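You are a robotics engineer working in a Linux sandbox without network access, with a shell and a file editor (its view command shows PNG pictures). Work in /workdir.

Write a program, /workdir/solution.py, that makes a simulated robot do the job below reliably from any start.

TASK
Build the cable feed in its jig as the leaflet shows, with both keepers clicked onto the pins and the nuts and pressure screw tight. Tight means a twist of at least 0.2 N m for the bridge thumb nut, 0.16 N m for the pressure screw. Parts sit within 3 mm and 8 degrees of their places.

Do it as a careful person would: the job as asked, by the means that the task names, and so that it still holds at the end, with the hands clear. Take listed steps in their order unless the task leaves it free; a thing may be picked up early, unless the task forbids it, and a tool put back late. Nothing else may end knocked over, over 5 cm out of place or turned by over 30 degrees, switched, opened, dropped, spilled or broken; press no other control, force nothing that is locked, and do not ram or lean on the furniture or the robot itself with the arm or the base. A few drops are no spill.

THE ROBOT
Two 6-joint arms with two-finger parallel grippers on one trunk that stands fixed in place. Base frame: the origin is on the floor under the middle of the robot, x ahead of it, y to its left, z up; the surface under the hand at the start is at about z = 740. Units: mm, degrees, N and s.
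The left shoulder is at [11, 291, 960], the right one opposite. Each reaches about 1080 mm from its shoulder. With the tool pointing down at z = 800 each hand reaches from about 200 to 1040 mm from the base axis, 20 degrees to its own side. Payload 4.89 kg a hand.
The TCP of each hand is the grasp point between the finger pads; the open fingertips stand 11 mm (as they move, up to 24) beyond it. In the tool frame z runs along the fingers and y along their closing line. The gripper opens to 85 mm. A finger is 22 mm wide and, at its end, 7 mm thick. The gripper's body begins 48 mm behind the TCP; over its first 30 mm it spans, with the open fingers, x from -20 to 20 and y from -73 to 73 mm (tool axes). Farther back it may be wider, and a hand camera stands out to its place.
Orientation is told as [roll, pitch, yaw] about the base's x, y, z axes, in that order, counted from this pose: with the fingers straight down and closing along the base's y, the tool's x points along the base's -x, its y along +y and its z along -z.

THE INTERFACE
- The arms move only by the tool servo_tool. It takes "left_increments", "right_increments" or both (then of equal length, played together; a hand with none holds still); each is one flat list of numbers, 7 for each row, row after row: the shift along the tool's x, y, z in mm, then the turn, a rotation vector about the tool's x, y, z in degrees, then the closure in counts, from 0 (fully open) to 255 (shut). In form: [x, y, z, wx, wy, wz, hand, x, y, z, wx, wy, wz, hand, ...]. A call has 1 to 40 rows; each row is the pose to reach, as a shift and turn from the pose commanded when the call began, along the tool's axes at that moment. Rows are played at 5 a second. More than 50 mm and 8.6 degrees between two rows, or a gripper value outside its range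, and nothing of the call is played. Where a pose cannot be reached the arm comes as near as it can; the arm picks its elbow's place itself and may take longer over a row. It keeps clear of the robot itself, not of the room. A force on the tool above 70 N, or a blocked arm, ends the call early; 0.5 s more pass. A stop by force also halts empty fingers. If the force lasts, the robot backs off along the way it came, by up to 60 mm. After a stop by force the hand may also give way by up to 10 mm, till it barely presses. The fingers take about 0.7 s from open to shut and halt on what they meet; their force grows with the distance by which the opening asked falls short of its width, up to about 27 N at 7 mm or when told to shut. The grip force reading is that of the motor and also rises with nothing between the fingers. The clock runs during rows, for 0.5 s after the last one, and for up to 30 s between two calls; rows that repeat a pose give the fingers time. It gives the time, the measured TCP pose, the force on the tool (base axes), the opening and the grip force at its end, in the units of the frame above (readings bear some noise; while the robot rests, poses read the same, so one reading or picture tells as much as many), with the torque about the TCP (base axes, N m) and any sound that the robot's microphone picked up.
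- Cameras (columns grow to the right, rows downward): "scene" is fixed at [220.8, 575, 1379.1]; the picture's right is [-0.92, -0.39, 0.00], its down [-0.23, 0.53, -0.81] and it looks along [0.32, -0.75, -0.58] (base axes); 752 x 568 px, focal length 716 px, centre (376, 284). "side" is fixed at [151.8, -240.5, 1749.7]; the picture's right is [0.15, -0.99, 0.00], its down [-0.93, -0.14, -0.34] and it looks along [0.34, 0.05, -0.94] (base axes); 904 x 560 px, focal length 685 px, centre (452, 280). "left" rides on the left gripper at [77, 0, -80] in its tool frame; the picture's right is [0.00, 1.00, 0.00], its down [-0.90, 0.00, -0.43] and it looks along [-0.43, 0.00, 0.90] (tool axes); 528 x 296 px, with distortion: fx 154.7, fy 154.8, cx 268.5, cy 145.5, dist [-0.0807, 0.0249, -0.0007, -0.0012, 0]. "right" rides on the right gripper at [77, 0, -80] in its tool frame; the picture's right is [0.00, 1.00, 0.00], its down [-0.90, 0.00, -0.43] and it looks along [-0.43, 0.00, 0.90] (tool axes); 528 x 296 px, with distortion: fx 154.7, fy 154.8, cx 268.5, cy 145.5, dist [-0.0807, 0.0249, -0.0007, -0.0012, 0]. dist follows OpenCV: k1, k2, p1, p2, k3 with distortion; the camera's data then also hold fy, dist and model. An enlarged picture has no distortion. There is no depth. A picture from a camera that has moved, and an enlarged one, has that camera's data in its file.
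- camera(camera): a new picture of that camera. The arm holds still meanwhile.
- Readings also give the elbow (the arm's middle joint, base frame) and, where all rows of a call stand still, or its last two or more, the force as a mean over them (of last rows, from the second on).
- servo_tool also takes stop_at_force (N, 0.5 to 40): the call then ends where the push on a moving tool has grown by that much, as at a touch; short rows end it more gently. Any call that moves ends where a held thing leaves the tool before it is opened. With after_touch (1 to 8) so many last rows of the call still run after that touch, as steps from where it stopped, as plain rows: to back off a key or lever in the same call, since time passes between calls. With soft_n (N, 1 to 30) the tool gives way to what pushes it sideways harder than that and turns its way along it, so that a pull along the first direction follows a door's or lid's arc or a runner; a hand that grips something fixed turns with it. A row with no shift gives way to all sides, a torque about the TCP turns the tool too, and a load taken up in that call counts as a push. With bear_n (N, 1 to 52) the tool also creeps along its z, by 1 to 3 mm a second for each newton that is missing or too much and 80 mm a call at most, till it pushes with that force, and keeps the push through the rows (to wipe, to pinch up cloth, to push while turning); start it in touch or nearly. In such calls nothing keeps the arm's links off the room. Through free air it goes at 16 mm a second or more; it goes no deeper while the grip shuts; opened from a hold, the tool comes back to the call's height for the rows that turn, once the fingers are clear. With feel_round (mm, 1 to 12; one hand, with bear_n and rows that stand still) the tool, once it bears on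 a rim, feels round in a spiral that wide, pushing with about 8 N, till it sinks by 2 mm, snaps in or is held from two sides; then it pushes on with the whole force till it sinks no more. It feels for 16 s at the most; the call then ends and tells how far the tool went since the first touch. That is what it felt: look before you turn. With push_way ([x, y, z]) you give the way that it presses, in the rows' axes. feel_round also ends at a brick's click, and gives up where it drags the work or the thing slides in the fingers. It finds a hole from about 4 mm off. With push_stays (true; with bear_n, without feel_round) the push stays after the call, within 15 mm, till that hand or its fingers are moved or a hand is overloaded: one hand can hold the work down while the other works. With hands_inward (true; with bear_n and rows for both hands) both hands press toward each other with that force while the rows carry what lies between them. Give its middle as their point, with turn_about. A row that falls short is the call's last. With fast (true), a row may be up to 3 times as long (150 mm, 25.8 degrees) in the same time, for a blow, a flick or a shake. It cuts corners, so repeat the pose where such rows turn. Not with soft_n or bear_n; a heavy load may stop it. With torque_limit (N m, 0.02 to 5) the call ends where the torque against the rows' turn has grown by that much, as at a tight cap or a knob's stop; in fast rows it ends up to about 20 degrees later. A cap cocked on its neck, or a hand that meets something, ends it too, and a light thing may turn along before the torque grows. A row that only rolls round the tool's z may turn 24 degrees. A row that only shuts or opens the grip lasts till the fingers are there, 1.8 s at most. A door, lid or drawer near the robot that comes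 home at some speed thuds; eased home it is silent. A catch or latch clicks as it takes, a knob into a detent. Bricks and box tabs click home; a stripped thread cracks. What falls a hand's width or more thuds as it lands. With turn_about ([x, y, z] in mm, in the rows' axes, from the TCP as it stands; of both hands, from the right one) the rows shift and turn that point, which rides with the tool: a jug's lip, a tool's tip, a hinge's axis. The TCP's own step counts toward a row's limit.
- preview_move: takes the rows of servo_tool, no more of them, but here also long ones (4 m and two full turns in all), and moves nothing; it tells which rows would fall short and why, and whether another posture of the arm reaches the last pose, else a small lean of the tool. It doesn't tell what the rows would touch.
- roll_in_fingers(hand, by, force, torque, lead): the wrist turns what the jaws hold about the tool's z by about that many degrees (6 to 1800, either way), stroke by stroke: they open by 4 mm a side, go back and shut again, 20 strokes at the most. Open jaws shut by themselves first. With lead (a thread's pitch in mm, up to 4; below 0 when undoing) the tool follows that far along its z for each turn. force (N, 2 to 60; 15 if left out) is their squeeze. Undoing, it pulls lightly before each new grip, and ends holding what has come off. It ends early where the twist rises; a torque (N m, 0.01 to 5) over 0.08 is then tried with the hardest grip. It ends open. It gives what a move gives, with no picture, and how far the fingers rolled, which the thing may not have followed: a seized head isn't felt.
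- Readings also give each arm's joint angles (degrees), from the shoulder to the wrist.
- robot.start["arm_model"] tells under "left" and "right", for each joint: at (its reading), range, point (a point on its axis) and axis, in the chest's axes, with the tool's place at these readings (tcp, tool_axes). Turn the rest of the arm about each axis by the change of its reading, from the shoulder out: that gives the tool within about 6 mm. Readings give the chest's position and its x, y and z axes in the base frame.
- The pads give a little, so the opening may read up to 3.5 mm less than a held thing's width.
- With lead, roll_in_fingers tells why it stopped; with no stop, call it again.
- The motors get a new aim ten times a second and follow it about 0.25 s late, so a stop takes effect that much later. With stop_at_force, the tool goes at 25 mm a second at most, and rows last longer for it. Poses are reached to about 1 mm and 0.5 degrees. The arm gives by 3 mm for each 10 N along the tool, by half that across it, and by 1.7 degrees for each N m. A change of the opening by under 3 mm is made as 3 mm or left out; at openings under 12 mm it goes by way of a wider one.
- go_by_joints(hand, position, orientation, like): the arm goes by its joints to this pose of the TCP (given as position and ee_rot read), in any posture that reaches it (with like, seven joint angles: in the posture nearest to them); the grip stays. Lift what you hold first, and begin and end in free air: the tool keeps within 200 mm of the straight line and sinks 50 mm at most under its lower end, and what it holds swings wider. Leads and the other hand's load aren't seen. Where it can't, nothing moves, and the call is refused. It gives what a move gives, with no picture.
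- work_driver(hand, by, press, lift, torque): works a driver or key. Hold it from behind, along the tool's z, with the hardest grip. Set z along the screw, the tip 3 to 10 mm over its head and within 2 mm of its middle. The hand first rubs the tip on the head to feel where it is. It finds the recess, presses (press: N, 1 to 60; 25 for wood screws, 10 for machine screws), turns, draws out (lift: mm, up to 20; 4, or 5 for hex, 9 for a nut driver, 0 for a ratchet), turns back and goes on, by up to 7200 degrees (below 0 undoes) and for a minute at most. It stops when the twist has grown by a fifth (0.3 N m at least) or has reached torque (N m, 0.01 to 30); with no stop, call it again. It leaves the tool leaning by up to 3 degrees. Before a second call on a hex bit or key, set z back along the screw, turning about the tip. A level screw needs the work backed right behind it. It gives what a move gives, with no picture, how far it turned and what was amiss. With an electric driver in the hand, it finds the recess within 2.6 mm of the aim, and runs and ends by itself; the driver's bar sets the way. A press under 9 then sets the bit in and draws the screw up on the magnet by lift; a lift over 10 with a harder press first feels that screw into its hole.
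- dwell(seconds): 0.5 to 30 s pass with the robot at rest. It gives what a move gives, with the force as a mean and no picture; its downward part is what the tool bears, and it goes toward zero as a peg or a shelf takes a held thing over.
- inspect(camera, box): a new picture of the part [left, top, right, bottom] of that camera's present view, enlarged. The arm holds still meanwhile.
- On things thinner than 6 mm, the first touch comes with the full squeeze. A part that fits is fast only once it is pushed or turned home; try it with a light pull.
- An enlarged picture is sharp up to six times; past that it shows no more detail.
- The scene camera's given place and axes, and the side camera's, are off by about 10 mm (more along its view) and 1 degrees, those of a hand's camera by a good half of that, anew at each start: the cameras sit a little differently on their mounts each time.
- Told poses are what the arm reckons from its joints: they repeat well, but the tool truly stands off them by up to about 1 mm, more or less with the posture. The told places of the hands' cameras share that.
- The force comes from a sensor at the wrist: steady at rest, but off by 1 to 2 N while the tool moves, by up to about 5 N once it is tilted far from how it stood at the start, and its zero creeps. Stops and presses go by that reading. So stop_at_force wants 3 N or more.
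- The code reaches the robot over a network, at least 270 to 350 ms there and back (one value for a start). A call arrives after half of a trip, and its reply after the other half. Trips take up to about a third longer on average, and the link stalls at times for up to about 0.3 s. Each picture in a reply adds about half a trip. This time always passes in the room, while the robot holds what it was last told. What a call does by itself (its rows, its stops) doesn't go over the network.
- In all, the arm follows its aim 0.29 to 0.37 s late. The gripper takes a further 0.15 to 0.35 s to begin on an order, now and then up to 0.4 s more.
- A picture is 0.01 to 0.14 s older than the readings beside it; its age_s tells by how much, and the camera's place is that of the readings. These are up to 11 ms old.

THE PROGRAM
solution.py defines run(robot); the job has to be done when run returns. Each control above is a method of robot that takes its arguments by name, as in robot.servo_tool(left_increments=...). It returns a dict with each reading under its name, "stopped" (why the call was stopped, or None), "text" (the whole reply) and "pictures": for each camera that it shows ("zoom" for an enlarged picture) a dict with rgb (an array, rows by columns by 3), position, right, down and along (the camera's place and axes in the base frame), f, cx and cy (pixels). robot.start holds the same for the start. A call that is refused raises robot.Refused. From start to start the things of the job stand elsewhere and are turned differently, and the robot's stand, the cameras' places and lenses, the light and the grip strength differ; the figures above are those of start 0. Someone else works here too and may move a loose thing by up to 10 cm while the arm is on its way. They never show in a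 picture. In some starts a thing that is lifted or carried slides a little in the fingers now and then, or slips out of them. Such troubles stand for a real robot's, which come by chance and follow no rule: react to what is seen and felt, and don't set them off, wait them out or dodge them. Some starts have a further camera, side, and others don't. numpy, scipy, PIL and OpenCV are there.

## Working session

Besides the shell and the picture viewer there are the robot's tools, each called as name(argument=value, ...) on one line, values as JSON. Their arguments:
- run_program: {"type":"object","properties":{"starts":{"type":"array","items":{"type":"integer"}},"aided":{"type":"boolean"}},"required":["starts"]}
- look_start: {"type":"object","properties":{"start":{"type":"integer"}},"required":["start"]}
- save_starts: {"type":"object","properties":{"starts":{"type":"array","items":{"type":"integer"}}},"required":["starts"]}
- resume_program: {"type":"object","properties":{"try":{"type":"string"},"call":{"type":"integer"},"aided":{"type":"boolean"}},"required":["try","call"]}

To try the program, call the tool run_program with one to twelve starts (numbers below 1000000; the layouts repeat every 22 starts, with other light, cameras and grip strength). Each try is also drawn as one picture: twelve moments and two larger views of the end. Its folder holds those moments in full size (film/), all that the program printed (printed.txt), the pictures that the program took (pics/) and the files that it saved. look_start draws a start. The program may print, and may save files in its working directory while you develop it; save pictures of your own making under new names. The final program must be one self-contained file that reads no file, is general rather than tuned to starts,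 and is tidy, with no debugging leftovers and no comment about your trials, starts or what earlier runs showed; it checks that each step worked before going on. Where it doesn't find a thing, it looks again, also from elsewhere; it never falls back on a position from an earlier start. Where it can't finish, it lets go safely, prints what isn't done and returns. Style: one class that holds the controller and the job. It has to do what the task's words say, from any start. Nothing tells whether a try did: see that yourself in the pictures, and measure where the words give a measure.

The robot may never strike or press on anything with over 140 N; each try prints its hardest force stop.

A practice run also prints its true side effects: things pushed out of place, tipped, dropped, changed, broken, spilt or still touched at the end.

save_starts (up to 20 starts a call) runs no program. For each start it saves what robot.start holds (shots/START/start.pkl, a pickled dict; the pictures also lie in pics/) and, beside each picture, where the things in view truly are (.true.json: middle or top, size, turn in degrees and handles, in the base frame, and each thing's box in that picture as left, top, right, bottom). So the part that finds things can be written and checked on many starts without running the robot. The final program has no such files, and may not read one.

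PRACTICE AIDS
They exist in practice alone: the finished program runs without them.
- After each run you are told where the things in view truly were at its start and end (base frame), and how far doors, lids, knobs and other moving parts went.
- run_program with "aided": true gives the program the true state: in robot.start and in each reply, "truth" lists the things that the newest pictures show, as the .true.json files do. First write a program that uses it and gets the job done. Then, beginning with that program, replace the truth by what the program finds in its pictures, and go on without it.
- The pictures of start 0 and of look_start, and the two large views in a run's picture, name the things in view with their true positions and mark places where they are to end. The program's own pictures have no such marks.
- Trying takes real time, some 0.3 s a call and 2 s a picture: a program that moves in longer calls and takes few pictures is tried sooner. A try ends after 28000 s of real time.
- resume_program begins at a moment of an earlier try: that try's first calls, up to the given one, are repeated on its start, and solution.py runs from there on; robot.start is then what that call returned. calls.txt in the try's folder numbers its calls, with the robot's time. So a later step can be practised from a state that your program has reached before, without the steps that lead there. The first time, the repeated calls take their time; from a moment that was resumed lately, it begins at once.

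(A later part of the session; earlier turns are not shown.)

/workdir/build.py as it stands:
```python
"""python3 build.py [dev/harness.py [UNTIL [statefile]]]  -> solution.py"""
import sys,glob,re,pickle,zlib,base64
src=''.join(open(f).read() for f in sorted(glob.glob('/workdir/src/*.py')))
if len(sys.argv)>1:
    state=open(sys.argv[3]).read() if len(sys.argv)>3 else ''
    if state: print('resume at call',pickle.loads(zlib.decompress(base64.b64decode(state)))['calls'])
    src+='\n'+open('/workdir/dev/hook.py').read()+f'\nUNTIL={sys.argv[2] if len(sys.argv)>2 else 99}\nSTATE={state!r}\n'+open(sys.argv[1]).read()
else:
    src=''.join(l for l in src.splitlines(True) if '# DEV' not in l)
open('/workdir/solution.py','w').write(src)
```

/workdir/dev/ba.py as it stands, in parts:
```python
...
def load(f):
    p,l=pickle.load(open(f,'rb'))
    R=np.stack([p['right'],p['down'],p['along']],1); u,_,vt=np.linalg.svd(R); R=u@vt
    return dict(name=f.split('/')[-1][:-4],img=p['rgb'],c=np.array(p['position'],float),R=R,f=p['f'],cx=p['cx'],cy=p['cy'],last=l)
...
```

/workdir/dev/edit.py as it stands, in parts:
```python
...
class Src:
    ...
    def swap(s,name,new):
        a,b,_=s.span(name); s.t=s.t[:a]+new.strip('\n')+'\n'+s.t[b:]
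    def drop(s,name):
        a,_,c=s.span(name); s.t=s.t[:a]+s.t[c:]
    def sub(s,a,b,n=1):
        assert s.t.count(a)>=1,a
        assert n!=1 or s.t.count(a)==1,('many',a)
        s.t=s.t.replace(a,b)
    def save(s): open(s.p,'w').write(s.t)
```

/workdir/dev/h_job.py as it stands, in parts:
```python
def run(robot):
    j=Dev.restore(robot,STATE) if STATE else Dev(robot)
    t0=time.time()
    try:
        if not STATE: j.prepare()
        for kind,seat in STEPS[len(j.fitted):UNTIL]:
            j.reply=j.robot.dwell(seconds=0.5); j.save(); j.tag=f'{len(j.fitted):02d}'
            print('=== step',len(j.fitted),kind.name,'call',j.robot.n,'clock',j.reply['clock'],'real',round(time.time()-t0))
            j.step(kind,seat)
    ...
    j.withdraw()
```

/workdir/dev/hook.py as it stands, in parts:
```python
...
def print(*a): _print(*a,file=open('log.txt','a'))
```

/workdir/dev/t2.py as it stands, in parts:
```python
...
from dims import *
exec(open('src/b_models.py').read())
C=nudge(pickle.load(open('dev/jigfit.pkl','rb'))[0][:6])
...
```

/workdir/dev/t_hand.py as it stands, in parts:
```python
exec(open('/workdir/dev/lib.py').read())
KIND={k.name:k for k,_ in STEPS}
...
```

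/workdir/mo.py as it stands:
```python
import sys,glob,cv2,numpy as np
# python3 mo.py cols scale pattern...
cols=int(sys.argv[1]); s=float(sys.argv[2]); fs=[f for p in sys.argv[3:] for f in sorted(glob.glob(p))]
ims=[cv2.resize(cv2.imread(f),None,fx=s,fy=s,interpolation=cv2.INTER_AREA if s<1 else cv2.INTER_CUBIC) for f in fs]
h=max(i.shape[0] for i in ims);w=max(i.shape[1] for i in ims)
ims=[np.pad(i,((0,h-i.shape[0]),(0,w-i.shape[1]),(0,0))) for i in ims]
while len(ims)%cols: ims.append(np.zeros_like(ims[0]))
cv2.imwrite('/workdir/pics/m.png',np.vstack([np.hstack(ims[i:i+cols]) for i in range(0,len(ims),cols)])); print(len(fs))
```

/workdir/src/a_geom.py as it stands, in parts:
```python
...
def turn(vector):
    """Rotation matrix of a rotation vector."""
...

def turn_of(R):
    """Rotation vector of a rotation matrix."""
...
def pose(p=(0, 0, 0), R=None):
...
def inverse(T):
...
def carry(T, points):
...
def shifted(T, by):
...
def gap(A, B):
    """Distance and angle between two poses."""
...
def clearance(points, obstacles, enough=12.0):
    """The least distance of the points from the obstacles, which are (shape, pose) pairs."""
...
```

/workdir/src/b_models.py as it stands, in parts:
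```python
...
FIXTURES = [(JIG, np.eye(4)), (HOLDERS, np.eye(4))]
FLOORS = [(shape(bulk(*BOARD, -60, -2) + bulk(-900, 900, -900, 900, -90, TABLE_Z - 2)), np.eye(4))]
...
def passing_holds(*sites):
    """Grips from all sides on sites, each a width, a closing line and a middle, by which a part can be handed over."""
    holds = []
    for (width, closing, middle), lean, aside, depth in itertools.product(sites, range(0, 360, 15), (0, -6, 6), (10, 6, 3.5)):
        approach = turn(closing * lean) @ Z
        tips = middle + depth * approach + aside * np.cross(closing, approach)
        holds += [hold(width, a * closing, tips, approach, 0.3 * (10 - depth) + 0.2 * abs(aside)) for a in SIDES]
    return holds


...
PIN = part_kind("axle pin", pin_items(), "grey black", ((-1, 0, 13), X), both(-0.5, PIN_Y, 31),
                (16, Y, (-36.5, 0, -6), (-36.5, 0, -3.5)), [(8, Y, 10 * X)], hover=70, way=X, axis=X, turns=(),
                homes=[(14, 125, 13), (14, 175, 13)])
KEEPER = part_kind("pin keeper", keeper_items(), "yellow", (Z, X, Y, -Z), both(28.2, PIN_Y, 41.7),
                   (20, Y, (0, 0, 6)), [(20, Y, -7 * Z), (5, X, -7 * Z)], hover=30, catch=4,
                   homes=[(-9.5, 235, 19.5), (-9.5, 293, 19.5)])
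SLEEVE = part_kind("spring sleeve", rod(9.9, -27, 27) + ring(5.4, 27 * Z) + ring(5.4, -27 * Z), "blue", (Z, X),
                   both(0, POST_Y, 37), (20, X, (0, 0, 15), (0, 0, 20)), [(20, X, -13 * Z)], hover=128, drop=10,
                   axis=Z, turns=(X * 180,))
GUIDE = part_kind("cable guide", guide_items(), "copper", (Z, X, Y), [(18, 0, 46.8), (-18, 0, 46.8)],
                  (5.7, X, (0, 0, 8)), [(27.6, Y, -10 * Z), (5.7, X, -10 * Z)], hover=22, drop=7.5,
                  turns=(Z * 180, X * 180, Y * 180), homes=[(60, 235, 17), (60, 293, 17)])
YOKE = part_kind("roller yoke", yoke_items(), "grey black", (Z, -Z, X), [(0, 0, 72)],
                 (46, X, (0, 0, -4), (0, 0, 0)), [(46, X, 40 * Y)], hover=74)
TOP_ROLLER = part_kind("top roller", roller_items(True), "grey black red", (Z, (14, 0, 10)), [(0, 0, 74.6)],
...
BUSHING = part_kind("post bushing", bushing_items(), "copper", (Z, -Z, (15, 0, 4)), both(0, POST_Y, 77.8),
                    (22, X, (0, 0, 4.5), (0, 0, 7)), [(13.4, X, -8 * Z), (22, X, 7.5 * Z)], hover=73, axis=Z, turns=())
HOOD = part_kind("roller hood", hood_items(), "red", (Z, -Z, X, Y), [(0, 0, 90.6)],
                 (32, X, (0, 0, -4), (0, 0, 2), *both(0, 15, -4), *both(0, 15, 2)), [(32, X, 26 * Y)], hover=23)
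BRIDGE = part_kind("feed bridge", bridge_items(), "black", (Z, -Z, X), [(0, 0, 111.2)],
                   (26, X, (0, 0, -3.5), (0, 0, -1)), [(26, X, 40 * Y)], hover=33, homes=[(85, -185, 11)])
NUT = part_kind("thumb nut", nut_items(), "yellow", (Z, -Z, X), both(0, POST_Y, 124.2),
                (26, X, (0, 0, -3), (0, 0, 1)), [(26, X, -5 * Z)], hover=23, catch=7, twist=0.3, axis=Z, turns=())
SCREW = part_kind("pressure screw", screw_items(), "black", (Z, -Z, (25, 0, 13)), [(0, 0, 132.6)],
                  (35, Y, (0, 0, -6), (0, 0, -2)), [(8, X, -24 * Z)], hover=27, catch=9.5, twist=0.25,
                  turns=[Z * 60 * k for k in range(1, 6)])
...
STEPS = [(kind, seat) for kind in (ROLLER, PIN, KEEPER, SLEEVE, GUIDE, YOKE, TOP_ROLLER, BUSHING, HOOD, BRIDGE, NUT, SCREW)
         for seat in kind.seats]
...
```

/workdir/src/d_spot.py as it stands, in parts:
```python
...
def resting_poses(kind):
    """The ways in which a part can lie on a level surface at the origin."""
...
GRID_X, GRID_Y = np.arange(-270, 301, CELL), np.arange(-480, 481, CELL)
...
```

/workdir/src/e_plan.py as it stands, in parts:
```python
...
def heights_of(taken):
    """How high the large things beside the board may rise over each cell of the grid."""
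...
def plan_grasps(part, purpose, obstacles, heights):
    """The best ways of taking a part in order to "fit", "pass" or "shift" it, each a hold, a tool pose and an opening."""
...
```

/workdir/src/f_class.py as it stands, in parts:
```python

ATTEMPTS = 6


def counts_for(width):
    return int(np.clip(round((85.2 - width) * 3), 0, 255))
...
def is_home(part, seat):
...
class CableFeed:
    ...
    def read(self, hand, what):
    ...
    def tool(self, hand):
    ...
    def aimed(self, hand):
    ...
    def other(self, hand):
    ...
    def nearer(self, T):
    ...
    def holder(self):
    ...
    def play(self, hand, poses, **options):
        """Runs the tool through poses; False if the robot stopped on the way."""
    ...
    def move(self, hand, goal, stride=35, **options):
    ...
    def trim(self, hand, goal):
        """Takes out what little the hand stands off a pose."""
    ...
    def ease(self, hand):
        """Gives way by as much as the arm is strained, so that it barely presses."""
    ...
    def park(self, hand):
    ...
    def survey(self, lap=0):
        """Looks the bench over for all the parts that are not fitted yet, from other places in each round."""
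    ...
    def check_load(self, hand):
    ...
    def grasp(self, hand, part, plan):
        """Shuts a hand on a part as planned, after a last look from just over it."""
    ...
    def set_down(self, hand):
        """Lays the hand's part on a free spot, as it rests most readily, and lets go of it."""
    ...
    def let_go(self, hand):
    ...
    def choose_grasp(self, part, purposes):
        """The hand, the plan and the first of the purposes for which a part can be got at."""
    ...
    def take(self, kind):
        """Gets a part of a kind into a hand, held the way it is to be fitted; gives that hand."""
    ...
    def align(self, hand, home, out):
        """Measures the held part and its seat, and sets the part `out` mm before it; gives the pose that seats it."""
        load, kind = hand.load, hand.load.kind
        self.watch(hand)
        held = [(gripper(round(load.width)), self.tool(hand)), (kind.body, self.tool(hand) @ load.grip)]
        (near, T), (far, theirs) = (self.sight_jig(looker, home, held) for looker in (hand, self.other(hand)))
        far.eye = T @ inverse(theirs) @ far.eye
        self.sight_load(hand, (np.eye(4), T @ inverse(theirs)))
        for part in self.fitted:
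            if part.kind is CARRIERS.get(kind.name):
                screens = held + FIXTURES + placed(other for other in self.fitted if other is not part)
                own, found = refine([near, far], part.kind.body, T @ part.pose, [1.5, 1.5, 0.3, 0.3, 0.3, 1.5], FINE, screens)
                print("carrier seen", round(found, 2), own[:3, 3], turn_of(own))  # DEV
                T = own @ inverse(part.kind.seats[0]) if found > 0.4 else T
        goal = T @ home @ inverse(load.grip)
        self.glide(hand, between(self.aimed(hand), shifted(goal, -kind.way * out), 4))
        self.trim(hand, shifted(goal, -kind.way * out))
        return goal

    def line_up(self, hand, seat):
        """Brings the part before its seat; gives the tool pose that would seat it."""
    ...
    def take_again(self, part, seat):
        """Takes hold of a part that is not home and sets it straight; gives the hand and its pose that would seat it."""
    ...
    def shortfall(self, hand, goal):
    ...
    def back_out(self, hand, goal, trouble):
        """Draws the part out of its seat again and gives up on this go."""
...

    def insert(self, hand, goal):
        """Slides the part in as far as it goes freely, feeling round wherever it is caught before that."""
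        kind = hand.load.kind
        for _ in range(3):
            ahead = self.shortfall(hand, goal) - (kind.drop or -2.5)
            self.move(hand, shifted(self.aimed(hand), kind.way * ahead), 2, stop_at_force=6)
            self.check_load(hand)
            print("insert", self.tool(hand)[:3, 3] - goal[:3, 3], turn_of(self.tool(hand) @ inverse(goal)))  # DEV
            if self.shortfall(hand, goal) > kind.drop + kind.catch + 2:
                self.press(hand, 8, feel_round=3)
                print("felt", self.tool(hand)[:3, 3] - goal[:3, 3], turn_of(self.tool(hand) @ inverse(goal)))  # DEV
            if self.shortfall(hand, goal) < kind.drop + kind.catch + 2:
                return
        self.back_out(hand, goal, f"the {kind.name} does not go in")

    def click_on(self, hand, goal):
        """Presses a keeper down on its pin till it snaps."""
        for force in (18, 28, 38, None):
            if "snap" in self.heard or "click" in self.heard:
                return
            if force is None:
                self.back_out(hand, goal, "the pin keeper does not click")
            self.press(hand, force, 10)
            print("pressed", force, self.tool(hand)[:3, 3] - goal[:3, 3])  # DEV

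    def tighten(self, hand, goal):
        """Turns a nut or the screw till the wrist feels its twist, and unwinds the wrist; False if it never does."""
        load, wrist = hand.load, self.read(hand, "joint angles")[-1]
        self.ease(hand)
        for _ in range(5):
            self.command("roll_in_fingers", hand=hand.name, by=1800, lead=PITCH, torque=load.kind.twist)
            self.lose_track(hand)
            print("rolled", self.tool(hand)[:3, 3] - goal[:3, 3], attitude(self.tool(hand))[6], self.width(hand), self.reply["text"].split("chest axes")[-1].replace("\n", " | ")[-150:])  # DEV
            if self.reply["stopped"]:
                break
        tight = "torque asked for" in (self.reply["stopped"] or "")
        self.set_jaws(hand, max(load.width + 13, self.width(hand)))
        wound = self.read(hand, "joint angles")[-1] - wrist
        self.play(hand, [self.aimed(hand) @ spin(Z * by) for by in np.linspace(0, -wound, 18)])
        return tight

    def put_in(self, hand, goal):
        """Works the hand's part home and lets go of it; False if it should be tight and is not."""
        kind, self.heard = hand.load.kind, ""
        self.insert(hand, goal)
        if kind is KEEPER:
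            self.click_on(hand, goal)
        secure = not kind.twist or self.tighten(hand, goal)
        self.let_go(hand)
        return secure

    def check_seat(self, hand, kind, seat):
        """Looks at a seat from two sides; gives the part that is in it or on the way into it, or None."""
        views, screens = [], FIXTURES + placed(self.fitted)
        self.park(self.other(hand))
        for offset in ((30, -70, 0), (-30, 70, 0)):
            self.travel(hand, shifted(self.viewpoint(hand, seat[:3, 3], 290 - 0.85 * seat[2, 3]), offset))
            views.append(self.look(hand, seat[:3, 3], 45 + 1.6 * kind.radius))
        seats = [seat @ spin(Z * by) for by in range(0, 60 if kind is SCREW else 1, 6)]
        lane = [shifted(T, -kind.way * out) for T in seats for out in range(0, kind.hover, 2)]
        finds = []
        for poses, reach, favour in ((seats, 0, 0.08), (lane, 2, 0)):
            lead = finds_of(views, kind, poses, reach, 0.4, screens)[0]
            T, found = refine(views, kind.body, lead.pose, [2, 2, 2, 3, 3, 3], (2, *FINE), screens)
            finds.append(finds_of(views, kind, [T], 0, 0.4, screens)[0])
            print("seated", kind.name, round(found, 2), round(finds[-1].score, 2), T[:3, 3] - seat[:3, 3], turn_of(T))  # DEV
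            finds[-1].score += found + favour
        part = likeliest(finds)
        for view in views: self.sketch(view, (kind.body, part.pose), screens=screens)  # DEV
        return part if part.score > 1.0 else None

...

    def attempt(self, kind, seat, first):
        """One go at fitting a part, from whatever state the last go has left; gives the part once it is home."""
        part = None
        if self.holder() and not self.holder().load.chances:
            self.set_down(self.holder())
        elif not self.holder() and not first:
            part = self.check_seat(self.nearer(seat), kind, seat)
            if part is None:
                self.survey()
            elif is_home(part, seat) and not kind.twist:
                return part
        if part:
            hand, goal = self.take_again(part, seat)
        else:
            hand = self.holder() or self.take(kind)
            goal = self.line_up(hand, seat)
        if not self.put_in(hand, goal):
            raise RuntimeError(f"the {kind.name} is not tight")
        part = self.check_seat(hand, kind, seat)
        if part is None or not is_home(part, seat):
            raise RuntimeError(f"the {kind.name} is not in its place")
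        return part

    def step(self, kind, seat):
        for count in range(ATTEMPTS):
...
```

```bash
cd /workdir; grep -h "stop_at_force" runs/013_start0/log.txt runs/014_start4/log.txt | grep -v "| *$" | cut -c1-230 | head -40; grep -n "def search" -A42 src/c_edges.py src/d_search.py | cut -d- -f3- | head -70; cat dev/edit.py
```

```text
  call 475 right {'stop_at_force': 4} at [ -0.04  57.47 151.66] off aim [ 0.24 -0.01  6.74] F [0.1 0.1 0.8] w 26.0 | stopped in row 13 (right hand): the force on the tool changed by as much as was asked; the
  call 523 right {'stop_at_force': 4} at [  0.51 -56.63 151.35] off aim [0.57 0.07 6.35] F [-0.2 -0.1  0.6] w 25.6 | stopped in row 14 (right hand): the force on the tool changed by as much as was asked; the
  call 549 right {'stop_at_force': 4} at [  0.66   0.08 167.4 ] off aim [-0.1   0.21 20.19] F [-1.4 -0.6  0.4] w 35.2 | stopped in row 7 (right hand): the force on the tool changed by as much as was asked; the 
  call 150 left {'stop_at_force': 6} at [-70.4   21.69  49.23] off aim [-35.7    0.27  -0.32] F [-0.9 -0.6 -0.4] w 16.0 | stopped in row 21 (left hand): the force on the tool changed by as much as was asked; the 
  call 207 left {'stop_at_force': 6} at [-70.71 -20.8   55.06] off aim [-33.87  -0.04   0.03] F [-1.5 -0.2 -1. ] w 15.6 | stopped in row 21 (left hand): the force on the tool changed by as much as was asked; the 
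  call 232 left {'stop_at_force': 6} at [29.03 20.8  72.71] off aim [0.2  0.04 3.61] F [-0.4 -0.1  1.5] w 20.0 | stopped in row 15 (left hand): the force on the tool changed by as much as was asked; the 
  call 258 left {'stop_at_force': 6} at [ 25.73 -21.19  95.05] off aim [ 0.09 -0.62 19.58] F [ 0.3 -0.6  1.1] w 20.0 | stopped in row 8 (left hand): the force on the tool changed by as much as was asked; the c
  call 358 left {'stop_at_force': 6} at [-18.01  -0.07  93.58] off aim [0.08 0.38 6.96] F [-0.2  0.2  1. ] w 6.0 | stopped in row 6 (left hand): the force on the tool changed by as much as was asked; the c
  call 444 left {'stop_at_force': 6} at [  0.92  57.39 122.21] off aim [-0.69  0.06 18.11] F [-1.3  0.2  0.8] w 21.6 | stopped in row 30 (left hand): the force on the tool changed by as much as was asked; the 
  call 446 left {'stop_at_force': 6} at [  0.31  58.59 121.91] off aim [ 0.3   0.1  17.72] F [ 0.  -0.4  0.2] w 21.2 | stopped in row 3 (left hand): the force on the tool changed by as much as was asked; the c
  call 448 left {'stop_at_force': 6} at [ -0.08  56.69 122.02] off aim [ 0.1   0.1  17.82] F [-0.5  0.3  0.7] w 21.2 | stopped in row 3 (left hand): the force on the tool changed by as much as was asked; the c
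  call 456 left {'stop_at_force': 6} at [  0.81  57.59 121.61] off aim [-0.37 -0.08 17.55] F [-1.2 -0.4  0.4] w 21.2 | stopped in row 30 (left hand): the force on the tool changed by as much as was asked; the 
  call 458 left {'stop_at_force': 6} at [ -0.09  58.39 121.71] off aim [-0.   0.  17.6] F [-0.2 -0.3  0. ] w 21.2 | stopped in row 4 (left hand): the force on the tool changed by as much as was asked; the c
  call 460 left {'stop_at_force': 6} at [  1.32  56.99 121.41] off aim [ 0.1  0.1 17.3] F [-0.5  0.2  0.5] w 21.2 | stopped in row 3 (left hand): the force on the tool changed by as much as was asked; the c
  call 465 left {'stop_at_force': 4} at [-64.79 373.89  23.83] off aim [-0.47  0.27  3.01] F [-0.8 -0.4  1.1] w 21.2 | stopped in row 11 (left hand): the force on the tool changed by as much as was asked; the 
  call 484 right {'stop_at_force': 6} at [  0.57  57.43 119.78] off aim [ 0.04  0.1  16.11] F [-0.4  0.  -0.2] w 21.6 | stopped in row 31 (right hand): the force on the tool changed by as much as was asked; the
  call 486 right {'stop_at_force': 6} at [  0.47  55.93 119.78] off aim [ 0.2   0.1  16.07] F [0.2 1.5 0. ] w 21.2 | stopped in row 3 (right hand): the force on the tool changed by as much as was asked; the 
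  call 489 right {'stop_at_force': 6} at [ -0.23  57.03 119.48] off aim [ 0.1  -0.1  15.77] F [ 0.2  0.  -0.6] w 21.2 | stopped in row 3 (right hand): the force on the tool changed by as much as was asked; the 
  call 496 right {'stop_at_force': 6} at [ -0.29  57.2  145.38] off aim [-0.01  0.28 42.09] F [0.  0.6 0.1] w 21.2 | stopped in row 19 (right hand): the force on the tool changed by as much as was asked; the
  call 498 right {'stop_at_force': 6} at [  0.37  57.02 119.08] off aim [ 0.    0.   15.66] F [-0.1  0.5 -0.1] w 21.2 | stopped in row 3 (right hand): the force on the tool changed by as much as was asked; the 
  call 500 right {'stop_at_force': 6} at [ -0.24  56.13 119.28] off aim [ 0.1  -0.   15.86] F [-0.6  0.9 -0.7] w 21.2 | stopped in row 3 (right hand): the force on the tool changed by as much as was asked; the 
  call 506 right {'stop_at_force': 4} at [  -4.91 -389.94   25.36] off aim [0.05 0.21 5.32] F [-0.3  0.5 -0.1] w 21.2 | stopped in row 9 (right hand): the force on the tool changed by as much as was asked; the 
  call 525 left {'stop_at_force': 6} at [  0.41  57.39 120.42] off aim [-0.57 -0.03 15.83] F [-1.4  0.8  0.9] w 21.2 | stopped in row 30 (left hand): the force on the tool changed by as much as was asked; the 
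  call 527 left {'stop_at_force': 6} at [ -0.29  58.49 120.02] off aim [ 0.4   0.   15.84] F [ 0.1 -0.5 -0.3] w 21.2 | stopped in row 4 (left hand): the force on the tool changed by as much as was asked; the c
  call 529 left {'stop_at_force': 6} at [  0.21  56.89 120.02] off aim [ 0.1   0.1  15.84] F [-0.3  0.5  0.8] w 21.2 | stopped in row 3 (left hand): the force on the tool changed by as much as was asked; the c
  call 536 left {'stop_at_force': 6} at [  0.51  57.39 119.52] off aim [ 0.36  0.36 15.83] F [-0.3 -0.3  0.4] w 21.2 | stopped in row 32 (left hand): the force on the tool changed by as much as was asked; the 
  call 538 left {'stop_at_force': 6} at [  0.01  58.29 119.51] off aim [ 0.3   0.   15.89] F [ 0.5 -0.9  0. ] w 21.2 | stopped in row 3 (left hand): the force on the tool changed by as much as was asked; the c
  call 541 left {'stop_at_force': 6} at [  0.51  57.89 117.61] off aim [-0.1  -0.   13.99] F [-2.7 -1.8  0.4] w 21.2 | stopped in row 4 (left hand): the force on the tool changed by as much as was asked; the c
src/d_search.py:52:def search(views, body, poses, reach, colours=(), grain=1.0, screens=()):
    """Slides each pose level by up to `reach` and scores it on the views; gives (score, pose) pairs, the best first."""
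    steps = np.arange(-int(reach / grain / 1.5), int(reach / grain / 1.5) + 1) * grain * 1.5
    shifts = np.stack(np.meshgrid(steps, steps, [0]), -1).reshape(-1, 3)
    scores = np.zeros((len(poses), len(shifts)))
    for view in views:
        view = coarse(view, poses[0][:3, 3], grain)
        colour = np.isin(view.colours, colours)
        border = int(3 * reach / grain) + 8
        maps = np.pad(np.concatenate([view.edges, colour[None]], dtype=np.float32), ((0, 0), (border, border), (border, border)))
        strides = np.array([1, maps.shape[2]])
        back = inverse(view.eye)
        hiding = [(screen, back @ place) for screen, place in screens]
        for score, T in zip(scores, poses):
            marks = stencil(view, body, back @ T, hiding)
            if marks:
                layers, pixels, weights, base = marks
                moves = project(view, carry(back, T[:3, 3] + shifts)) - project(view, carry(back, T[:3, 3]))
                moves = np.clip(np.round(moves), 4 - border, border - 4).astype(int) @ strides
                spots = layers * maps[0].size + (np.round(pixels).astype(int) + border) @ strides
                score += (base + maps.ravel()[moves[:, None] + spots] @ weights) / len(views)
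    found = [(score.max(), shifted(T, shifts[score.argmax()])) for score, T in zip(scores, poses)]
    return sorted(found, key=lambda pair: -pair[0])


def refine(views, body, T, slack, spreads, screens=(), axes=np.eye(3)):
    """Fits a body's pose to views, within a slack of shifts and turns along the axes; screens are (shape, pose) pairs.

    Gives the pose and the share of the body's edges that was found.
    """
    def moved(x):
        return pose(T[:3, 3] + axes @ x[:3], turn(axes @ x[3:]) @ T[:3, :3])

    backs = [inverse(view.eye) for view in views]
    hiding = [[(screen, back @ place) for screen, place in [*screens, view.hand]] for view, back in zip(views, backs)]
    x, found, _ = fit_edges(views, body, lambda x: [back @ moved(x) for back in backs], np.zeros(6), slack, spreads, hiding)
    return moved(x), found


def from_above(view, xs, ys, z):
    """The view's colours laid on a level grid (rows along x), and where the view shows the grid at all."""
    points = np.stack(np.broadcast_arrays(xs[:, None], ys, z), -1)
    ahead = carry(inverse(view.eye), points)
import re
class Src:
    def __init__(s,p): s.p='/workdir/src/'+p; s.t=open(s.p).read()
    def span(s,name):
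        m=re.search(r'^( *)(@[^\n]*\n *)?def '+name+r'\(',s.t,re.M); assert m,name
        ind=m.group(1); rest=s.t[m.end():]
        e=re.search(r'\n\n+(?= {0,%d}\S)'%len(ind),rest)
        return m.start(), (m.end()+e.start()+1 if e else len(s.t)), (m.end()+e.end() if e else len(s.t))
    def swap(s,name,new):
        a,b,_=s.span(name); s.t=s.t[:a]+new.strip('\n')+'\n'+s.t[b:]
    def drop(s,name):
        a,_,c=s.span(name); s.t=s.t[:a]+s.t[c:]
    def sub(s,a,b,n=1):
        assert s.t.count(a)>=1,a
        assert n!=1 or s.t.count(a)==1,('many',a)
        s.t=s.t.replace(a,b)
    def save(s): open(s.p,'w').write(s.t)
```

```bash
cd /workdir; export OMP_NUM_THREADS=1 OPENBLAS_NUM_THREADS=1; cat > dev/e1.py <<'E'
import sys; sys.path.insert(0,'/workdir/dev')
from edit import Src
s=Src('f_class.py')
s.drop('trim')
s.sub("        self.trim(hand, shifted(goal, -kind.way * out))\n","")
s.sub('''ATTEMPTS = 6
''','''ATTEMPTS = 6
PROBES = [turn(Z * bearing)[:2, 0] * radius for radius, bearings in
          ((0, [0]), (0.9, (0, 180, 60, 240, 120, 300)), (1.8, range(30, 360, 40))) for bearing in bearings]
''')
s.swap('press','''
    def press(self, hand, force, rows):
        """Bears on the part along its way with a force."""
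        way = self.aimed(hand)[:3, :3].T @ hand.load.kind.way
        self.play(hand, [self.aimed(hand)] * rows, bear_n=force, push_way=[float(n) for n in way])
        self.ease(hand)
        self.check_load(hand)
''')
s.swap('insert','''
    def insert(self, hand, goal):
        """Slides the part in as far as it goes freely; where it is caught too soon, tries the spots round about."""
        kind, target, least = hand.load.kind, goal, np.inf
        across = np.array([np.cross(kind.way, Y), Y])
        for _ in range(28):
            self.move(hand, shifted(target, -kind.way * (kind.drop or -2.5)), 2, stop_at_force=7)
            self.check_load(hand)
            short = self.shortfall(hand, goal)
            print("insert", (target - goal)[:3, 3], self.tool(hand)[:3, 3] - goal[:3, 3], turn_of(self.tool(hand) @ inverse(goal)))  # DEV
            if short < kind.drop + kind.catch + 2:
                return
            if short < least - 3:
                least, reached = short, self.tool(hand)[:3, 3] + kind.way * short
                targets = [pose(reached + probe @ across, goal[:3, :3]) for probe in PROBES[target is goal:]]
            if not targets:
                break
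            target = targets.pop(0)
            self.play(hand, [shifted(self.aimed(hand), -2.5 * kind.way), shifted(target, -(short + 2.5) * kind.way)])
        self.back_out(hand, goal, f"the {kind.name} does not go in")

    def push_through(self, hand, goal):
        """Pushes a pin on through its roller till its head meets the wall."""
        for force in (14, 14, 18, None):
            if self.shortfall(hand, goal) < 1:
                return
            if force is None:
                self.back_out(hand, goal, "the axle pin sticks")
            self.press(hand, force, 8 + int(self.shortfall(hand, goal) / 2))
            print("pushed", force, self.tool(hand)[:3, 3] - goal[:3, 3])  # DEV
''')
s.sub('''        if kind is KEEPER:
            self.click_on(hand, goal)
''','''        if kind is PIN:
            self.push_through(hand, goal)
        if kind is KEEPER:
            self.click_on(hand, goal)
''')
s.sub('''        load, wrist = hand.load, self.read(hand, "joint angles")[-1]
        self.ease(hand)
''','''        load, wrist = hand.load, self.read(hand, "joint angles")[-1]
        self.ease(hand)
        self.park(self.other(hand))
''')
s.sub('''    def check_seat(self''','''    def jog_yoke(self):
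        """Circles the yoke about its place, so that a bushing that stands on it drops into its hole; gives the hand."""
        yoke = next(part for part in self.fitted if part.kind is YOKE)
        hand, plan, _ = self.choose_grasp(yoke, ("fit",))
        self.grasp(hand, yoke, plan)
        goal = yoke.pose @ inverse(hand.load.grip)
        self.play(hand, [shifted(goal, turn(Z * 36 * k) @ X * min(1.4, (36 - k) / 18)) for k in range(37)])
        self.let_go(hand)
        return hand

    def check_seat(self''')
s.swap('attempt','''
    def attempt(self, kind, seat, first):
        """One go at fitting a part, from whatever state the last go has left."""
        part = None
        if self.holder() and not self.holder().load.chances:
            self.set_down(self.holder())
        elif not self.holder() and not first:
            part = self.check_seat(self.nearer(seat), kind, seat)
            if part is None:
                self.survey()
            elif is_home(part, seat) and not kind.twist:
                return
        if part is None:
            hand = self.holder() or self.take(kind)
            self.put_in(hand, self.line_up(hand, seat))
        elif kind is BUSHING and gap(part.pose, seat)[0] < kind.catch + 2:
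            hand = self.jog_yoke()
        else:
            hand, goal = self.take_again(part, seat)
            self.put_in(hand, goal)
        part = self.check_seat(hand, kind, seat)
        if part is None or not is_home(part, seat):
            raise RuntimeError(f"the {kind.name} is not in its place")
''')
s.swap('put_in','''
    def put_in(self, hand, goal):
        """Works the hand's part home and lets go of it."""
        kind, self.heard = hand.load.kind, ""
        self.insert(hand, goal)
        if kind is PIN:
            self.push_through(hand, goal)
        if kind is KEEPER:
            self.click_on(hand, goal)
        secure = not kind.twist or self.tighten(hand, goal)
        self.let_go(hand)
        if not secure:
            raise RuntimeError(f"the {kind.name} is not tight")
''')
s.save()
s=Src('b_models.py')
s.sub("hover=70, way=X,","hover=70, catch=53, way=X,")
s.sub("hover=73, axis=Z, turns=())","hover=73, catch=17, axis=Z, turns=())")
s.save()
E
python3 dev/e1.py; cat > dev/t_drop.py <<'E'
from lib import *
rng=np.random.default_rng(int(sys.argv[1])); N=int(sys.argv[2])
H=heights_of(np.zeros((len(GRID_X),len(GRID_Y))))
seen=set()
for n,(kind,seat) in enumerate(STEPS):
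    if kind.name in seen or (len(sys.argv)>3 and not any(a in kind.name for a in sys.argv[3:])): continue
    seen.add(kind.name)
    obs=FIXTURES+[(k.body,s) for k,s in STEPS[:n]]
    res={'fit':0,'pass':0,'shift':0,None:0}; bad=[]; t0=time.time(); c=0
    while c<N:
        T=resting_poses(kind); T=T[rng.integers(len(T))]
        x,y=rng.uniform(-150,120),rng.uniform(-330,330)
        T=shifted(T,(x,y,0))
        if clearance(carry(T,kind.body.skin),obs)<0.3: continue
        c+=1
        part=Record(kind=kind,pose=T)
        p=next((p for p in('fit','pass','shift') if plan_grasps(part,p,obs+FLOORS,H)),None); res[p]+=1
        if p is None: bad.append((T[:3,3].round().tolist(),T[2,:3].round(1).tolist()))
    print(kind.name,res,round((time.time()-t0)/N,1),bad[:5],flush=True)
E
time python3 dev/t_drop.py 0 25
```

```text
lower roller {'fit': 24, 'pass': 1, 'shift': 0, None: 0} 0.0 []
axle pin {'fit': 14, 'pass': 11, 'shift': 0, None: 0} 0.1 []
pin keeper {'fit': 3, 'pass': 14, 'shift': 1, None: 7} 0.3 [([-126.0, 318.0, 2.0], [1.0, 0.0, 0.0]), ([-97.0, 51.0, 2.0], [1.0, 0.0, 0.0]), ([-45.0, -288.0, 2.0], [1.0, 0.0, 0.0]), ([46.0, -272.0, 2.0], [1.0, 0.0, 0.0]), ([86.0, -18.0, 2.0], [1.0, 0.0, 0.0])]
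spring sleeve {'fit': 3, 'pass': 21, 'shift': 0, None: 1} 0.5 [([63.0, 38.0, 10.0], [1.0, 0.0, 0.0])]
cable guide {'fit': 4, 'pass': 13, 'shift': 0, None: 8} 0.3 [([55.0, 126.0, 3.0], [1.0, 0.0, 0.0]), ([-104.0, 51.0, 3.0], [1.0, 0.0, 0.0]), ([-120.0, 82.0, 3.0], [1.0, 0.0, 0.0]), ([8.0, 154.0, 3.0], [1.0, 0.0, 0.0]), ([78.0, 117.0, 3.0], [1.0, 0.0, 0.0])]
roller yoke {'fit': 3, 'pass': 7, 'shift': 0, None: 15} 0.6 [([26.0, -166.0, 23.0], [1.0, 0.0, 0.0]), ([5.0, -236.0, 23.0], [1.0, 0.0, 0.0]), ([-80.0, -229.0, 23.0], [1.0, 0.0, 0.0]), ([10.0, 147.0, 23.0], [1.0, 0.0, 0.0]), ([83.0, -151.0, 23.0], [1.0, 0.0, 0.0])]
top roller {'fit': 11, 'pass': 14, 'shift': 0, None: 0} 1.0 []
post bushing {'fit': 3, 'pass': 19, 'shift': 3, None: 0} 0.7 []
roller hood {'fit': 4, 'pass': 14, 'shift': 0, None: 7} 0.2 [([56.0, -170.0, 16.0], [1.0, 0.0, 0.0]), ([-51.0, 226.0, 16.0], [1.0, 0.0, 0.0]), ([-127.0, -34.0, 16.0], [1.0, 0.0, 0.0]), ([-71.0, 18.0, 16.0], [1.0, 0.0, 0.0]), ([-1.0, -215.0, 16.0], [1.0, 0.0, 0.0])]
feed bridge {'fit': 3, 'pass': 3, 'shift': 0, None: 19} 0.3 [([34.0, 198.0, 13.0], [1.0, 0.0, 0.0]), ([-144.0, 41.0, 13.0], [1.0, 0.0, 0.0]), ([-129.0, -77.0, 13.0], [1.0, 0.0, 0.0]), ([-105.0, -79.0, 13.0], [1.0, 0.0, 0.0]), ([73.0, -2.0, 13.0], [1.0, 0.0, 0.0])]
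thumb nut {'fit': 4, 'pass': 18, 'shift': 2, None: 1} 1.9 [([58.0, -67.0, 13.0], [1.0, 0.0, 0.0])]
pressure screw {'fit': 5, 'pass': 5, 'shift': 12, None: 3} 0.5 [([62.0, -136.0, 21.0], [0.9, 0.0, 0.5]), ([-35.0, 105.0, 21.0], [0.9, 0.0, 0.5]), ([61.0, 131.0, 21.0], [0.9, 0.0, 0.5])]
real	2m37.156s
user	2m37.001s
sys	0m0.068s
```

```bash
cd /workdir; export OMP_NUM_THREADS=1 OPENBLAS_NUM_THREADS=1; cat > dev/e2.py <<'E'
import sys; sys.path.insert(0,'/workdir/dev')
from edit import Src
s=Src('b_models.py')
s.sub("(10, 6, 3.5)):","(10, 6, 3.5, 1.8)):")
s.sub("[(8, Y, 10 * X)]","[(8, Y, 10 * X), (8, Y, -10 * X), (16, Y, -33 * X)]")
s.sub("[(20, Y, -7 * Z), (5, X, -7 * Z)]","[(20, Y, -9 * Z), (5, X, -7 * Z), (20, Y, 12 * Z), (38.5, Z, 0 * Z)]")
s.sub("[(20, X, -13 * Z)]","[(20, X, -13 * Z), (54, Z, 0 * Z)]")
s.sub("[(27.6, Y, -10 * Z), (5.7, X, -10 * Z)]","[(27.6, Y, -10 * Z), (5.7, X, -10 * Z), (33.4, Z, 0 * Z)]")
s.sub("[(46, X, 40 * Y)], hover=74","[(46, X, 40 * Y), (16, Z, 44 * Y + 12 * X)], hover=74")
s.sub("[(32, X, 26 * Y)]","[(32, X, 26 * Y), (20, Z, 24 * Y + 6 * X), (66, Y, 0 * Z)]")
s.sub("[(26, X, 40 * Y)]","[(26, X, 40 * Y), (10, Z, 36 * Y + 4 * X)]")
s.sub("[(26, X, -5 * Z)]","[(26, X, -5 * Z), (16, Z, 0 * Z)]")
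s.sub("[(8, X, -24 * Z)]","[(8, X, -24 * Z), (35, Y, 0 * Z)]")
s.save()
E
python3 dev/e2.py; (python3 dev/t_drop.py 0 25 keeper guide yoke pin > /tmp/a.txt &  python3 dev/t_drop.py 0 25 hood bridge screw sleeve nut > /tmp/b.txt; wait); cat /tmp/a.txt /tmp/b.txt
```

```text
axle pin {'fit': 13, 'pass': 11, 'shift': 1, None: 0} 0.4 []
pin keeper {'fit': 6, 'pass': 16, 'shift': 1, None: 2} 0.3 [([-30.0, 284.0, 2.0], [1.0, 0.0, 0.0]), ([-0.0, 204.0, 10.0], [0.0, 1.0, 0.0])]
cable guide {'fit': 10, 'pass': 14, 'shift': 0, None: 1} 0.1 [([27.0, 273.0, 3.0], [1.0, 0.0, 0.0])]
roller yoke {'fit': 6, 'pass': 4, 'shift': 0, None: 15} 0.5 [([-89.0, -91.0, 23.0], [1.0, 0.0, 0.0]), ([115.0, 313.0, 23.0], [1.0, 0.0, 0.0]), ([119.0, -99.0, 23.0], [1.0, 0.0, 0.0]), ([-144.0, -222.0, 23.0], [1.0, 0.0, 0.0]), ([-81.0, -282.0, 23.0], [1.0, 0.0, 0.0])]
spring sleeve {'fit': 1, 'pass': 24, 'shift': 0, None: 0} 0.2 []
roller hood {'fit': 4, 'pass': 21, 'shift': 0, None: 0} 0.7 []
feed bridge {'fit': 5, 'pass': 3, 'shift': 1, None: 16} 0.3 [([-15.0, 161.0, 13.0], [1.0, 0.0, 0.0]), ([-116.0, -281.0, 13.0], [1.0, 0.0, 0.0]), ([63.0, -269.0, 13.0], [1.0, 0.0, 0.0]), ([110.0, 199.0, 13.0], [1.0, 0.0, 0.0]), ([-89.0, -91.0, 13.0], [1.0, 0.0, 0.0])]
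thumb nut {'fit': 0, 'pass': 25, 'shift': 0, None: 0} 2.0 []
pressure screw {'fit': 3, 'pass': 1, 'shift': 21, None: 0} 0.6 []
```

```bash
cd /workdir; export OMP_NUM_THREADS=1 OPENBLAS_NUM_THREADS=1; sed -i 's/approach = turn(closing \* lean) @ Z/approach = turn(closing * lean) @ np.roll(closing, 1)/' src/b_models.py; (python3 dev/t_drop.py 0 25 keeper guide yoke pin > /tmp/a.txt &  python3 dev/t_drop.py 0 25 hood bridge screw sleeve nut > /tmp/b.txt; wait); cat /tmp/a.txt /tmp/b.txt
```

```text
axle pin {'fit': 13, 'pass': 11, 'shift': 1, None: 0} 0.4 []
pin keeper {'fit': 6, 'pass': 16, 'shift': 3, None: 0} 0.4 []
cable guide {'fit': 10, 'pass': 14, 'shift': 0, None: 1} 0.2 [([27.0, 273.0, 3.0], [1.0, 0.0, 0.0])]
roller yoke {'fit': 6, 'pass': 19, 'shift': 0, None: 0} 0.5 []
spring sleeve {'fit': 1, 'pass': 24, 'shift': 0, None: 0} 0.5 []
roller hood {'fit': 4, 'pass': 21, 'shift': 0, None: 0} 0.7 []
feed bridge {'fit': 5, 'pass': 19, 'shift': 1, None: 0} 0.5 []
thumb nut {'fit': 0, 'pass': 25, 'shift': 0, None: 0} 2.6 []
pressure screw {'fit': 3, 'pass': 1, 'shift': 21, None: 0} 0.6 []
```

```bash
cd /workdir; export OMP_NUM_THREADS=1 OPENBLAS_NUM_THREADS=1; cat dev/t_plan.py | head -30; ls runs/013_start0/state*; python3 build.py dev/h_job.py 19 runs/013_start0/state18.txt
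```

```text
from lib import *
from t_survey import ALL
import os
for s in sys.argv[1:]:
    f=f'/tmp/stock{s}.pkl'
    if not os.path.exists(f):
        V=[loadv(f) for f in sorted(glob.glob(f'runs/011_start{s}/v*_survey.pkl'))]
        P,tk=take_stock(V,ALL,[]); pickle.dump(([(p.kind.name,p.pose,p.score) for p in P],tk),open(f,'wb'))
    P,tk=pickle.load(open(f,'rb')); K={k.name:k for k in ALL}
    P=[Record(kind=K[n],pose=put_down(K[n],T),score=c) for n,T,c in P]; H=heights_of(tk)
    print('start',s,len(P))
    for kind,_ in STEPS:
        c=[p for p in P if p.kind is kind]
        if not c: print('  missing',kind.name); continue
        p=c[0]; P=[q for q in P if q is not p]
        obs=FIXTURES+FLOORS+[(q.kind.body,q.pose) for q in P]
        t0=time.process_time(); L=plan_grasps(p,'fit',obs,H); how='direct'
        if not L: L=plan_grasps(p,'pass',obs,H); how='PASS'
        if not L: L=plan_grasps(p,'shift',obs,H); how='SHIFT '+str(free_spot(kind,obs[:2]+obs[3:],H,-1))
        if how=='direct' and L[0].cost<2.5: continue
        print('  ',kind.name,p.pose[:3,3].round(),p.pose[2,:3].round(2),how,len(L),[(round(l.cost,1),l.opening,attitude(l.tool)[3:].round()) for l in L[:1]],
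          round(angle(L[0].hold.onward[1][:3,2],Z)) if how=='PASS' and L else '','%.1fs'%(time.process_time()-t0),flush=True)
runs/013_start0/state16.txt
runs/013_start0/state17.txt
runs/013_start0/state18.txt
runs/013_start0/state19.txt
resume at call 533
```

resume_program(try="013_start0", call=533)

```text
start 0: the program ran to its end; ended at 1806 s after 36 calls; force stops 0; side effects: none; picture: runs/016_start0/film.png
truly, at the start (base frame, mm): lower roller middle [658.0, 68.0, 775.0], turned 141.0 degrees; axle pin middle [574.0, 20.0, 770.0], turned -90.0 degrees; cable guide middle [620.0, 130.0, 774.0], turned -90.0 degrees; spring sleeve middle [649.0, -160.0, 784.0], turned 122.0 degrees; post bushing middle [573.0, -350.0, 769.0], turned -21.0 degrees; lower roller middle [379.0, 129.0, 758.0], turned 63.0 degrees; axle pin middle [574.0, 70.0, 770.0], turned -90.0 degrees; cable guide middle [620.0, 188.0, 774.0], turned -90.0 degrees; spring sleeve middle [566.0, -208.0, 784.0], turned 31.0 degrees; post bushing middle [733.0, -312.0, 752.0], turned 82.0 degrees; roller yoke middle [432.0, -225.0, 769.0], turned 117.0 degrees; top roller middle [661.0, -27.0, 775.0], turned -2.0 degrees; roller hood middle [458.0, -451.0, 762.0], turned -65.0 degrees; feed bridge middle [645.0, -290.0, 770.0], turned -90.0 degrees; pin keeper middle [550.0, 130.0, 776.0], turned -90.0 degrees; bridge thumb nut middle [609.0, -434.0, 765.0], turned -94.0 degrees
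truly, at the end (base frame, mm): lower roller middle [560.0, -126.0, 787.0], turned 90.0 degrees; axle pin middle [559.0, -126.0, 788.0], turned -90.0 degrees; cable guide middle [543.0, -105.0, 803.0], turned -90.0 degrees; spring sleeve middle [561.0, -48.0, 794.0], turned 127.0 degrees; post bushing middle [561.0, -48.0, 835.0], turned 10.0 degrees; lower roller middle [561.0, -84.0, 787.0], turned 90.0 degrees; axle pin middle [560.0, -84.0, 788.0], turned -90.0 degrees; cable guide middle [579.0, -105.0, 803.0], turned -90.0 degrees; spring sleeve middle [560.0, -161.0, 794.0], turned 88.0 degrees; post bushing middle [560.0, -162.0, 835.0], turned 166.0 degrees; roller yoke middle [561.0, -105.0, 833.0], turned 90.0 degrees; top roller middle [561.0, -105.0, 831.0], turned -90.0 degrees; roller hood middle [561.0, -105.0, 847.0], turned -90.0 degrees; feed bridge middle [560.0, -105.0, 870.0], turned -90.0 degrees; pin keeper middle [589.0, -126.0, 799.0], turned -90.0 degrees; bridge thumb nut middle [560.0, -162.0, 881.0], turned -30.0 degrees
```

```bash
cd /workdir; cut -c1-260 runs/016_start0/log.txt; cat runs/016_start0/printed.txt | head
```

```text
=== step 18 pressure screw call 535 clock 1564.7 real 1
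examine pressure screw -> pressure screw [  -3.11 -297.4    34.91] [-0. -0.  1.] 0.95 0.7
plan right fit 0.5 49 [  -3.11 -297.4    51.83    0.      0.      0.    -29.96]
last look 0.76 0.63 [ 0.83 -0.01 -0.03] [-0.01  0.02 -0.1 ]
  call 544 right {'stop_at_force': 7} at [  -1.99 -297.1    51.32] off aim [ 0.28  0.31 -0.48] F [ 0.  -0.3 -0.1] w 48.8 | 
clasp pressure screw 35 35.2
twin [  0.     0.   149.53   0.     0.     0.    -0.  ] room 6.0
watch [  37.38  142.71  316.06  -43.47   11.65    0.   -105.  ] [138, 41, 101, 0, 123, 89, 132, 89]
jig seen right 0.78 [0.34 0.28 0.03] [-0. -0. -0.]
jig seen left 0.65 [ 0.9  -0.24  0.02] [-0.    0.   -0.02]
   fits [0.65, 0.62, 0.64, 0.65] [0.7, 0.7, 0.67]
in hand 0.67 [ 0.63 -0.24 -0.2 ] [ 0.11  0.79 -0.03]
carrier seen 0.79 [  0.55  -0.6  110.71] [ 0.29  0.01 -0.06]
  call 555 right {'stop_at_force': 7} at [  0.98  -0.52 157.01] off aim [ 0.02  0.06 10.67] F [-0.3  0.   0.1] w 35.2 | stopped in row 12 (right hand): the force on the tool changed by as much as was asked; the
insert [0. 0. 0.] [0.02 0.06 8.17] [ 0.06  0.1  -0.18]
rolled [0.12 0.66 6.47] -129.77890836006495 52.4 : [[1.0, 0.0, 0.0], [0.0, 1.0, 0.0], [0.0, 0.0, 1.0]] | fingers rolled: 1030.0 | strokes: 7
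rolled [-0.17  0.56  4.27] -129.27991635423828 52.4 : [[1.0, 0.0, 0.0], [0.0, 1.0, 0.0], [0.0, 0.0, 1.0]] | fingers rolled: 900.0 | strokes: 6
rolled [-0.57  0.26  4.27] 62.71600678397491 52.4 [1.0, 0.0, 0.0], [0.0, 1.0, 0.0], [0.0, 0.0, 1.0]] | fingers rolled: 226.0 | strokes: 4 | stopped: the twist at the wrist rose to the torque asked for
seated pressure screw 0.69 0.7 [ 0.3  -0.37  0.22] [0.8  1.33 2.56]
seated pressure screw 0.68 0.71 [ 0.32 -0.41  0.17] [0.69 1.33 2.56]
=== end call 568
```

View /workdir/runs/016_start0/film.png

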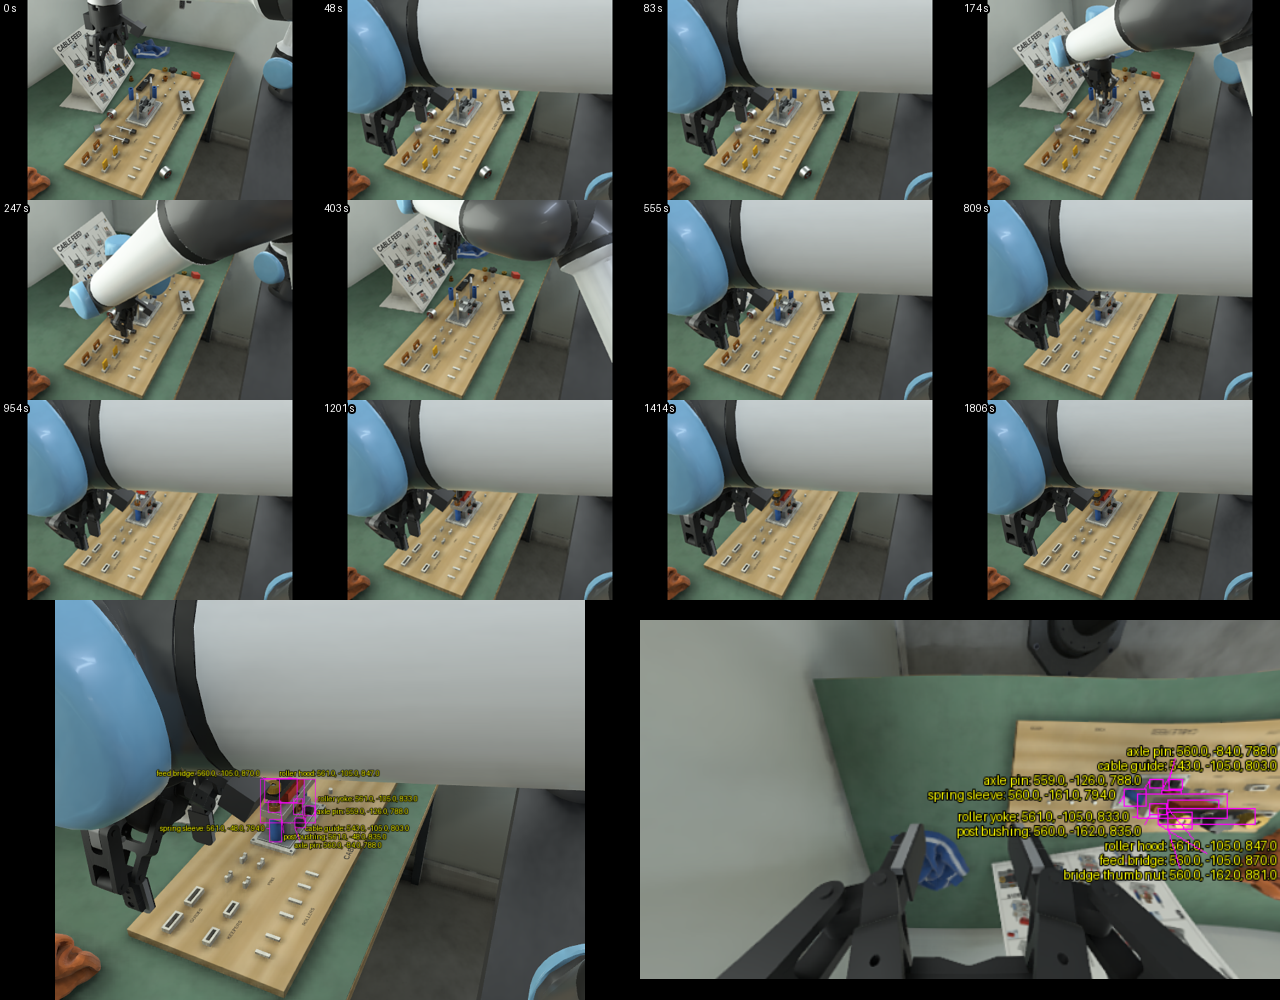

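```bash
cd /workdir; for d in runs/014_*; do echo $d $(grep "===" $d/log.txt | tail -1) $(tail -1 $d/calls.txt); done; grep === runs/012_start0/log.txt; cd runs/016_start0; ls s*.jpg; python3 ../../mo.py 3 1.0 's*check_seat*' 's*sight_load*' 's*sight_jig*'
```

```text
runs/014_start15 === step 5 pin keeper call 225 clock 547.5 real 893 382 1019.6 s servo_tool
runs/014_start19 === step 3 axle pin call 175 clock 431.3 real 721 318 865.6 s servo_tool
runs/014_start3 === step 8 cable guide call 318 clock 761.2 real 1177 621 1699.4 s servo_tool
runs/014_start4 === step 12 post bushing call 414 clock 900.7 real 1259 545 1297.6 s servo_tool
runs/014_start5 === step 3 axle pin call 245 clock 721.9 real 1274 738 2286.3 s servo_tool
runs/014_start9 === step 2 axle pin call 113 clock 269.4 real 493 276 848.7 s servo_tool
=== step 0 lower roller call 53 clock 144.5 real 221
=== step 1 lower roller call 77 clock 194.2 real 297
=== step 2 axle pin call 100 clock 237.6 real 363
=== step 3 axle pin call 124 clock 289.4 real 452
=== step 4 pin keeper call 148 clock 354.9 real 581
=== step 5 pin keeper call 172 clock 407.7 real 666
=== step 6 spring sleeve call 196 clock 456.1 real 737
=== step 7 spring sleeve call 221 clock 510.0 real 801
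=== step 8 cable guide call 245 clock 562.0 real 864
=== step 9 cable guide call 270 clock 615.9 real 940
=== step 10 roller yoke call 294 clock 664.6 real 1006
=== step 11 top roller call 318 clock 720.4 real 1077
=== step 12 post bushing call 342 clock 771.0 real 1143
=== step 13 post bushing call 366 clock 820.5 real 1203
=== step 14 roller hood call 403 clock 923.9 real 1370
=== step 15 feed bridge call 427 clock 974.0 real 1431
=== step 16 thumb nut call 450 clock 1021.0 real 1495
s167_18_grasp_1.jpg
s168_18_sight_jig_2.jpg
s169_18_sight_jig_3.jpg
s170_18_sight_load_4.jpg
s171_18_sight_load_5.jpg
s172_18_check_seat_6.jpg
s173_18_check_seat_7.jpg
6
```

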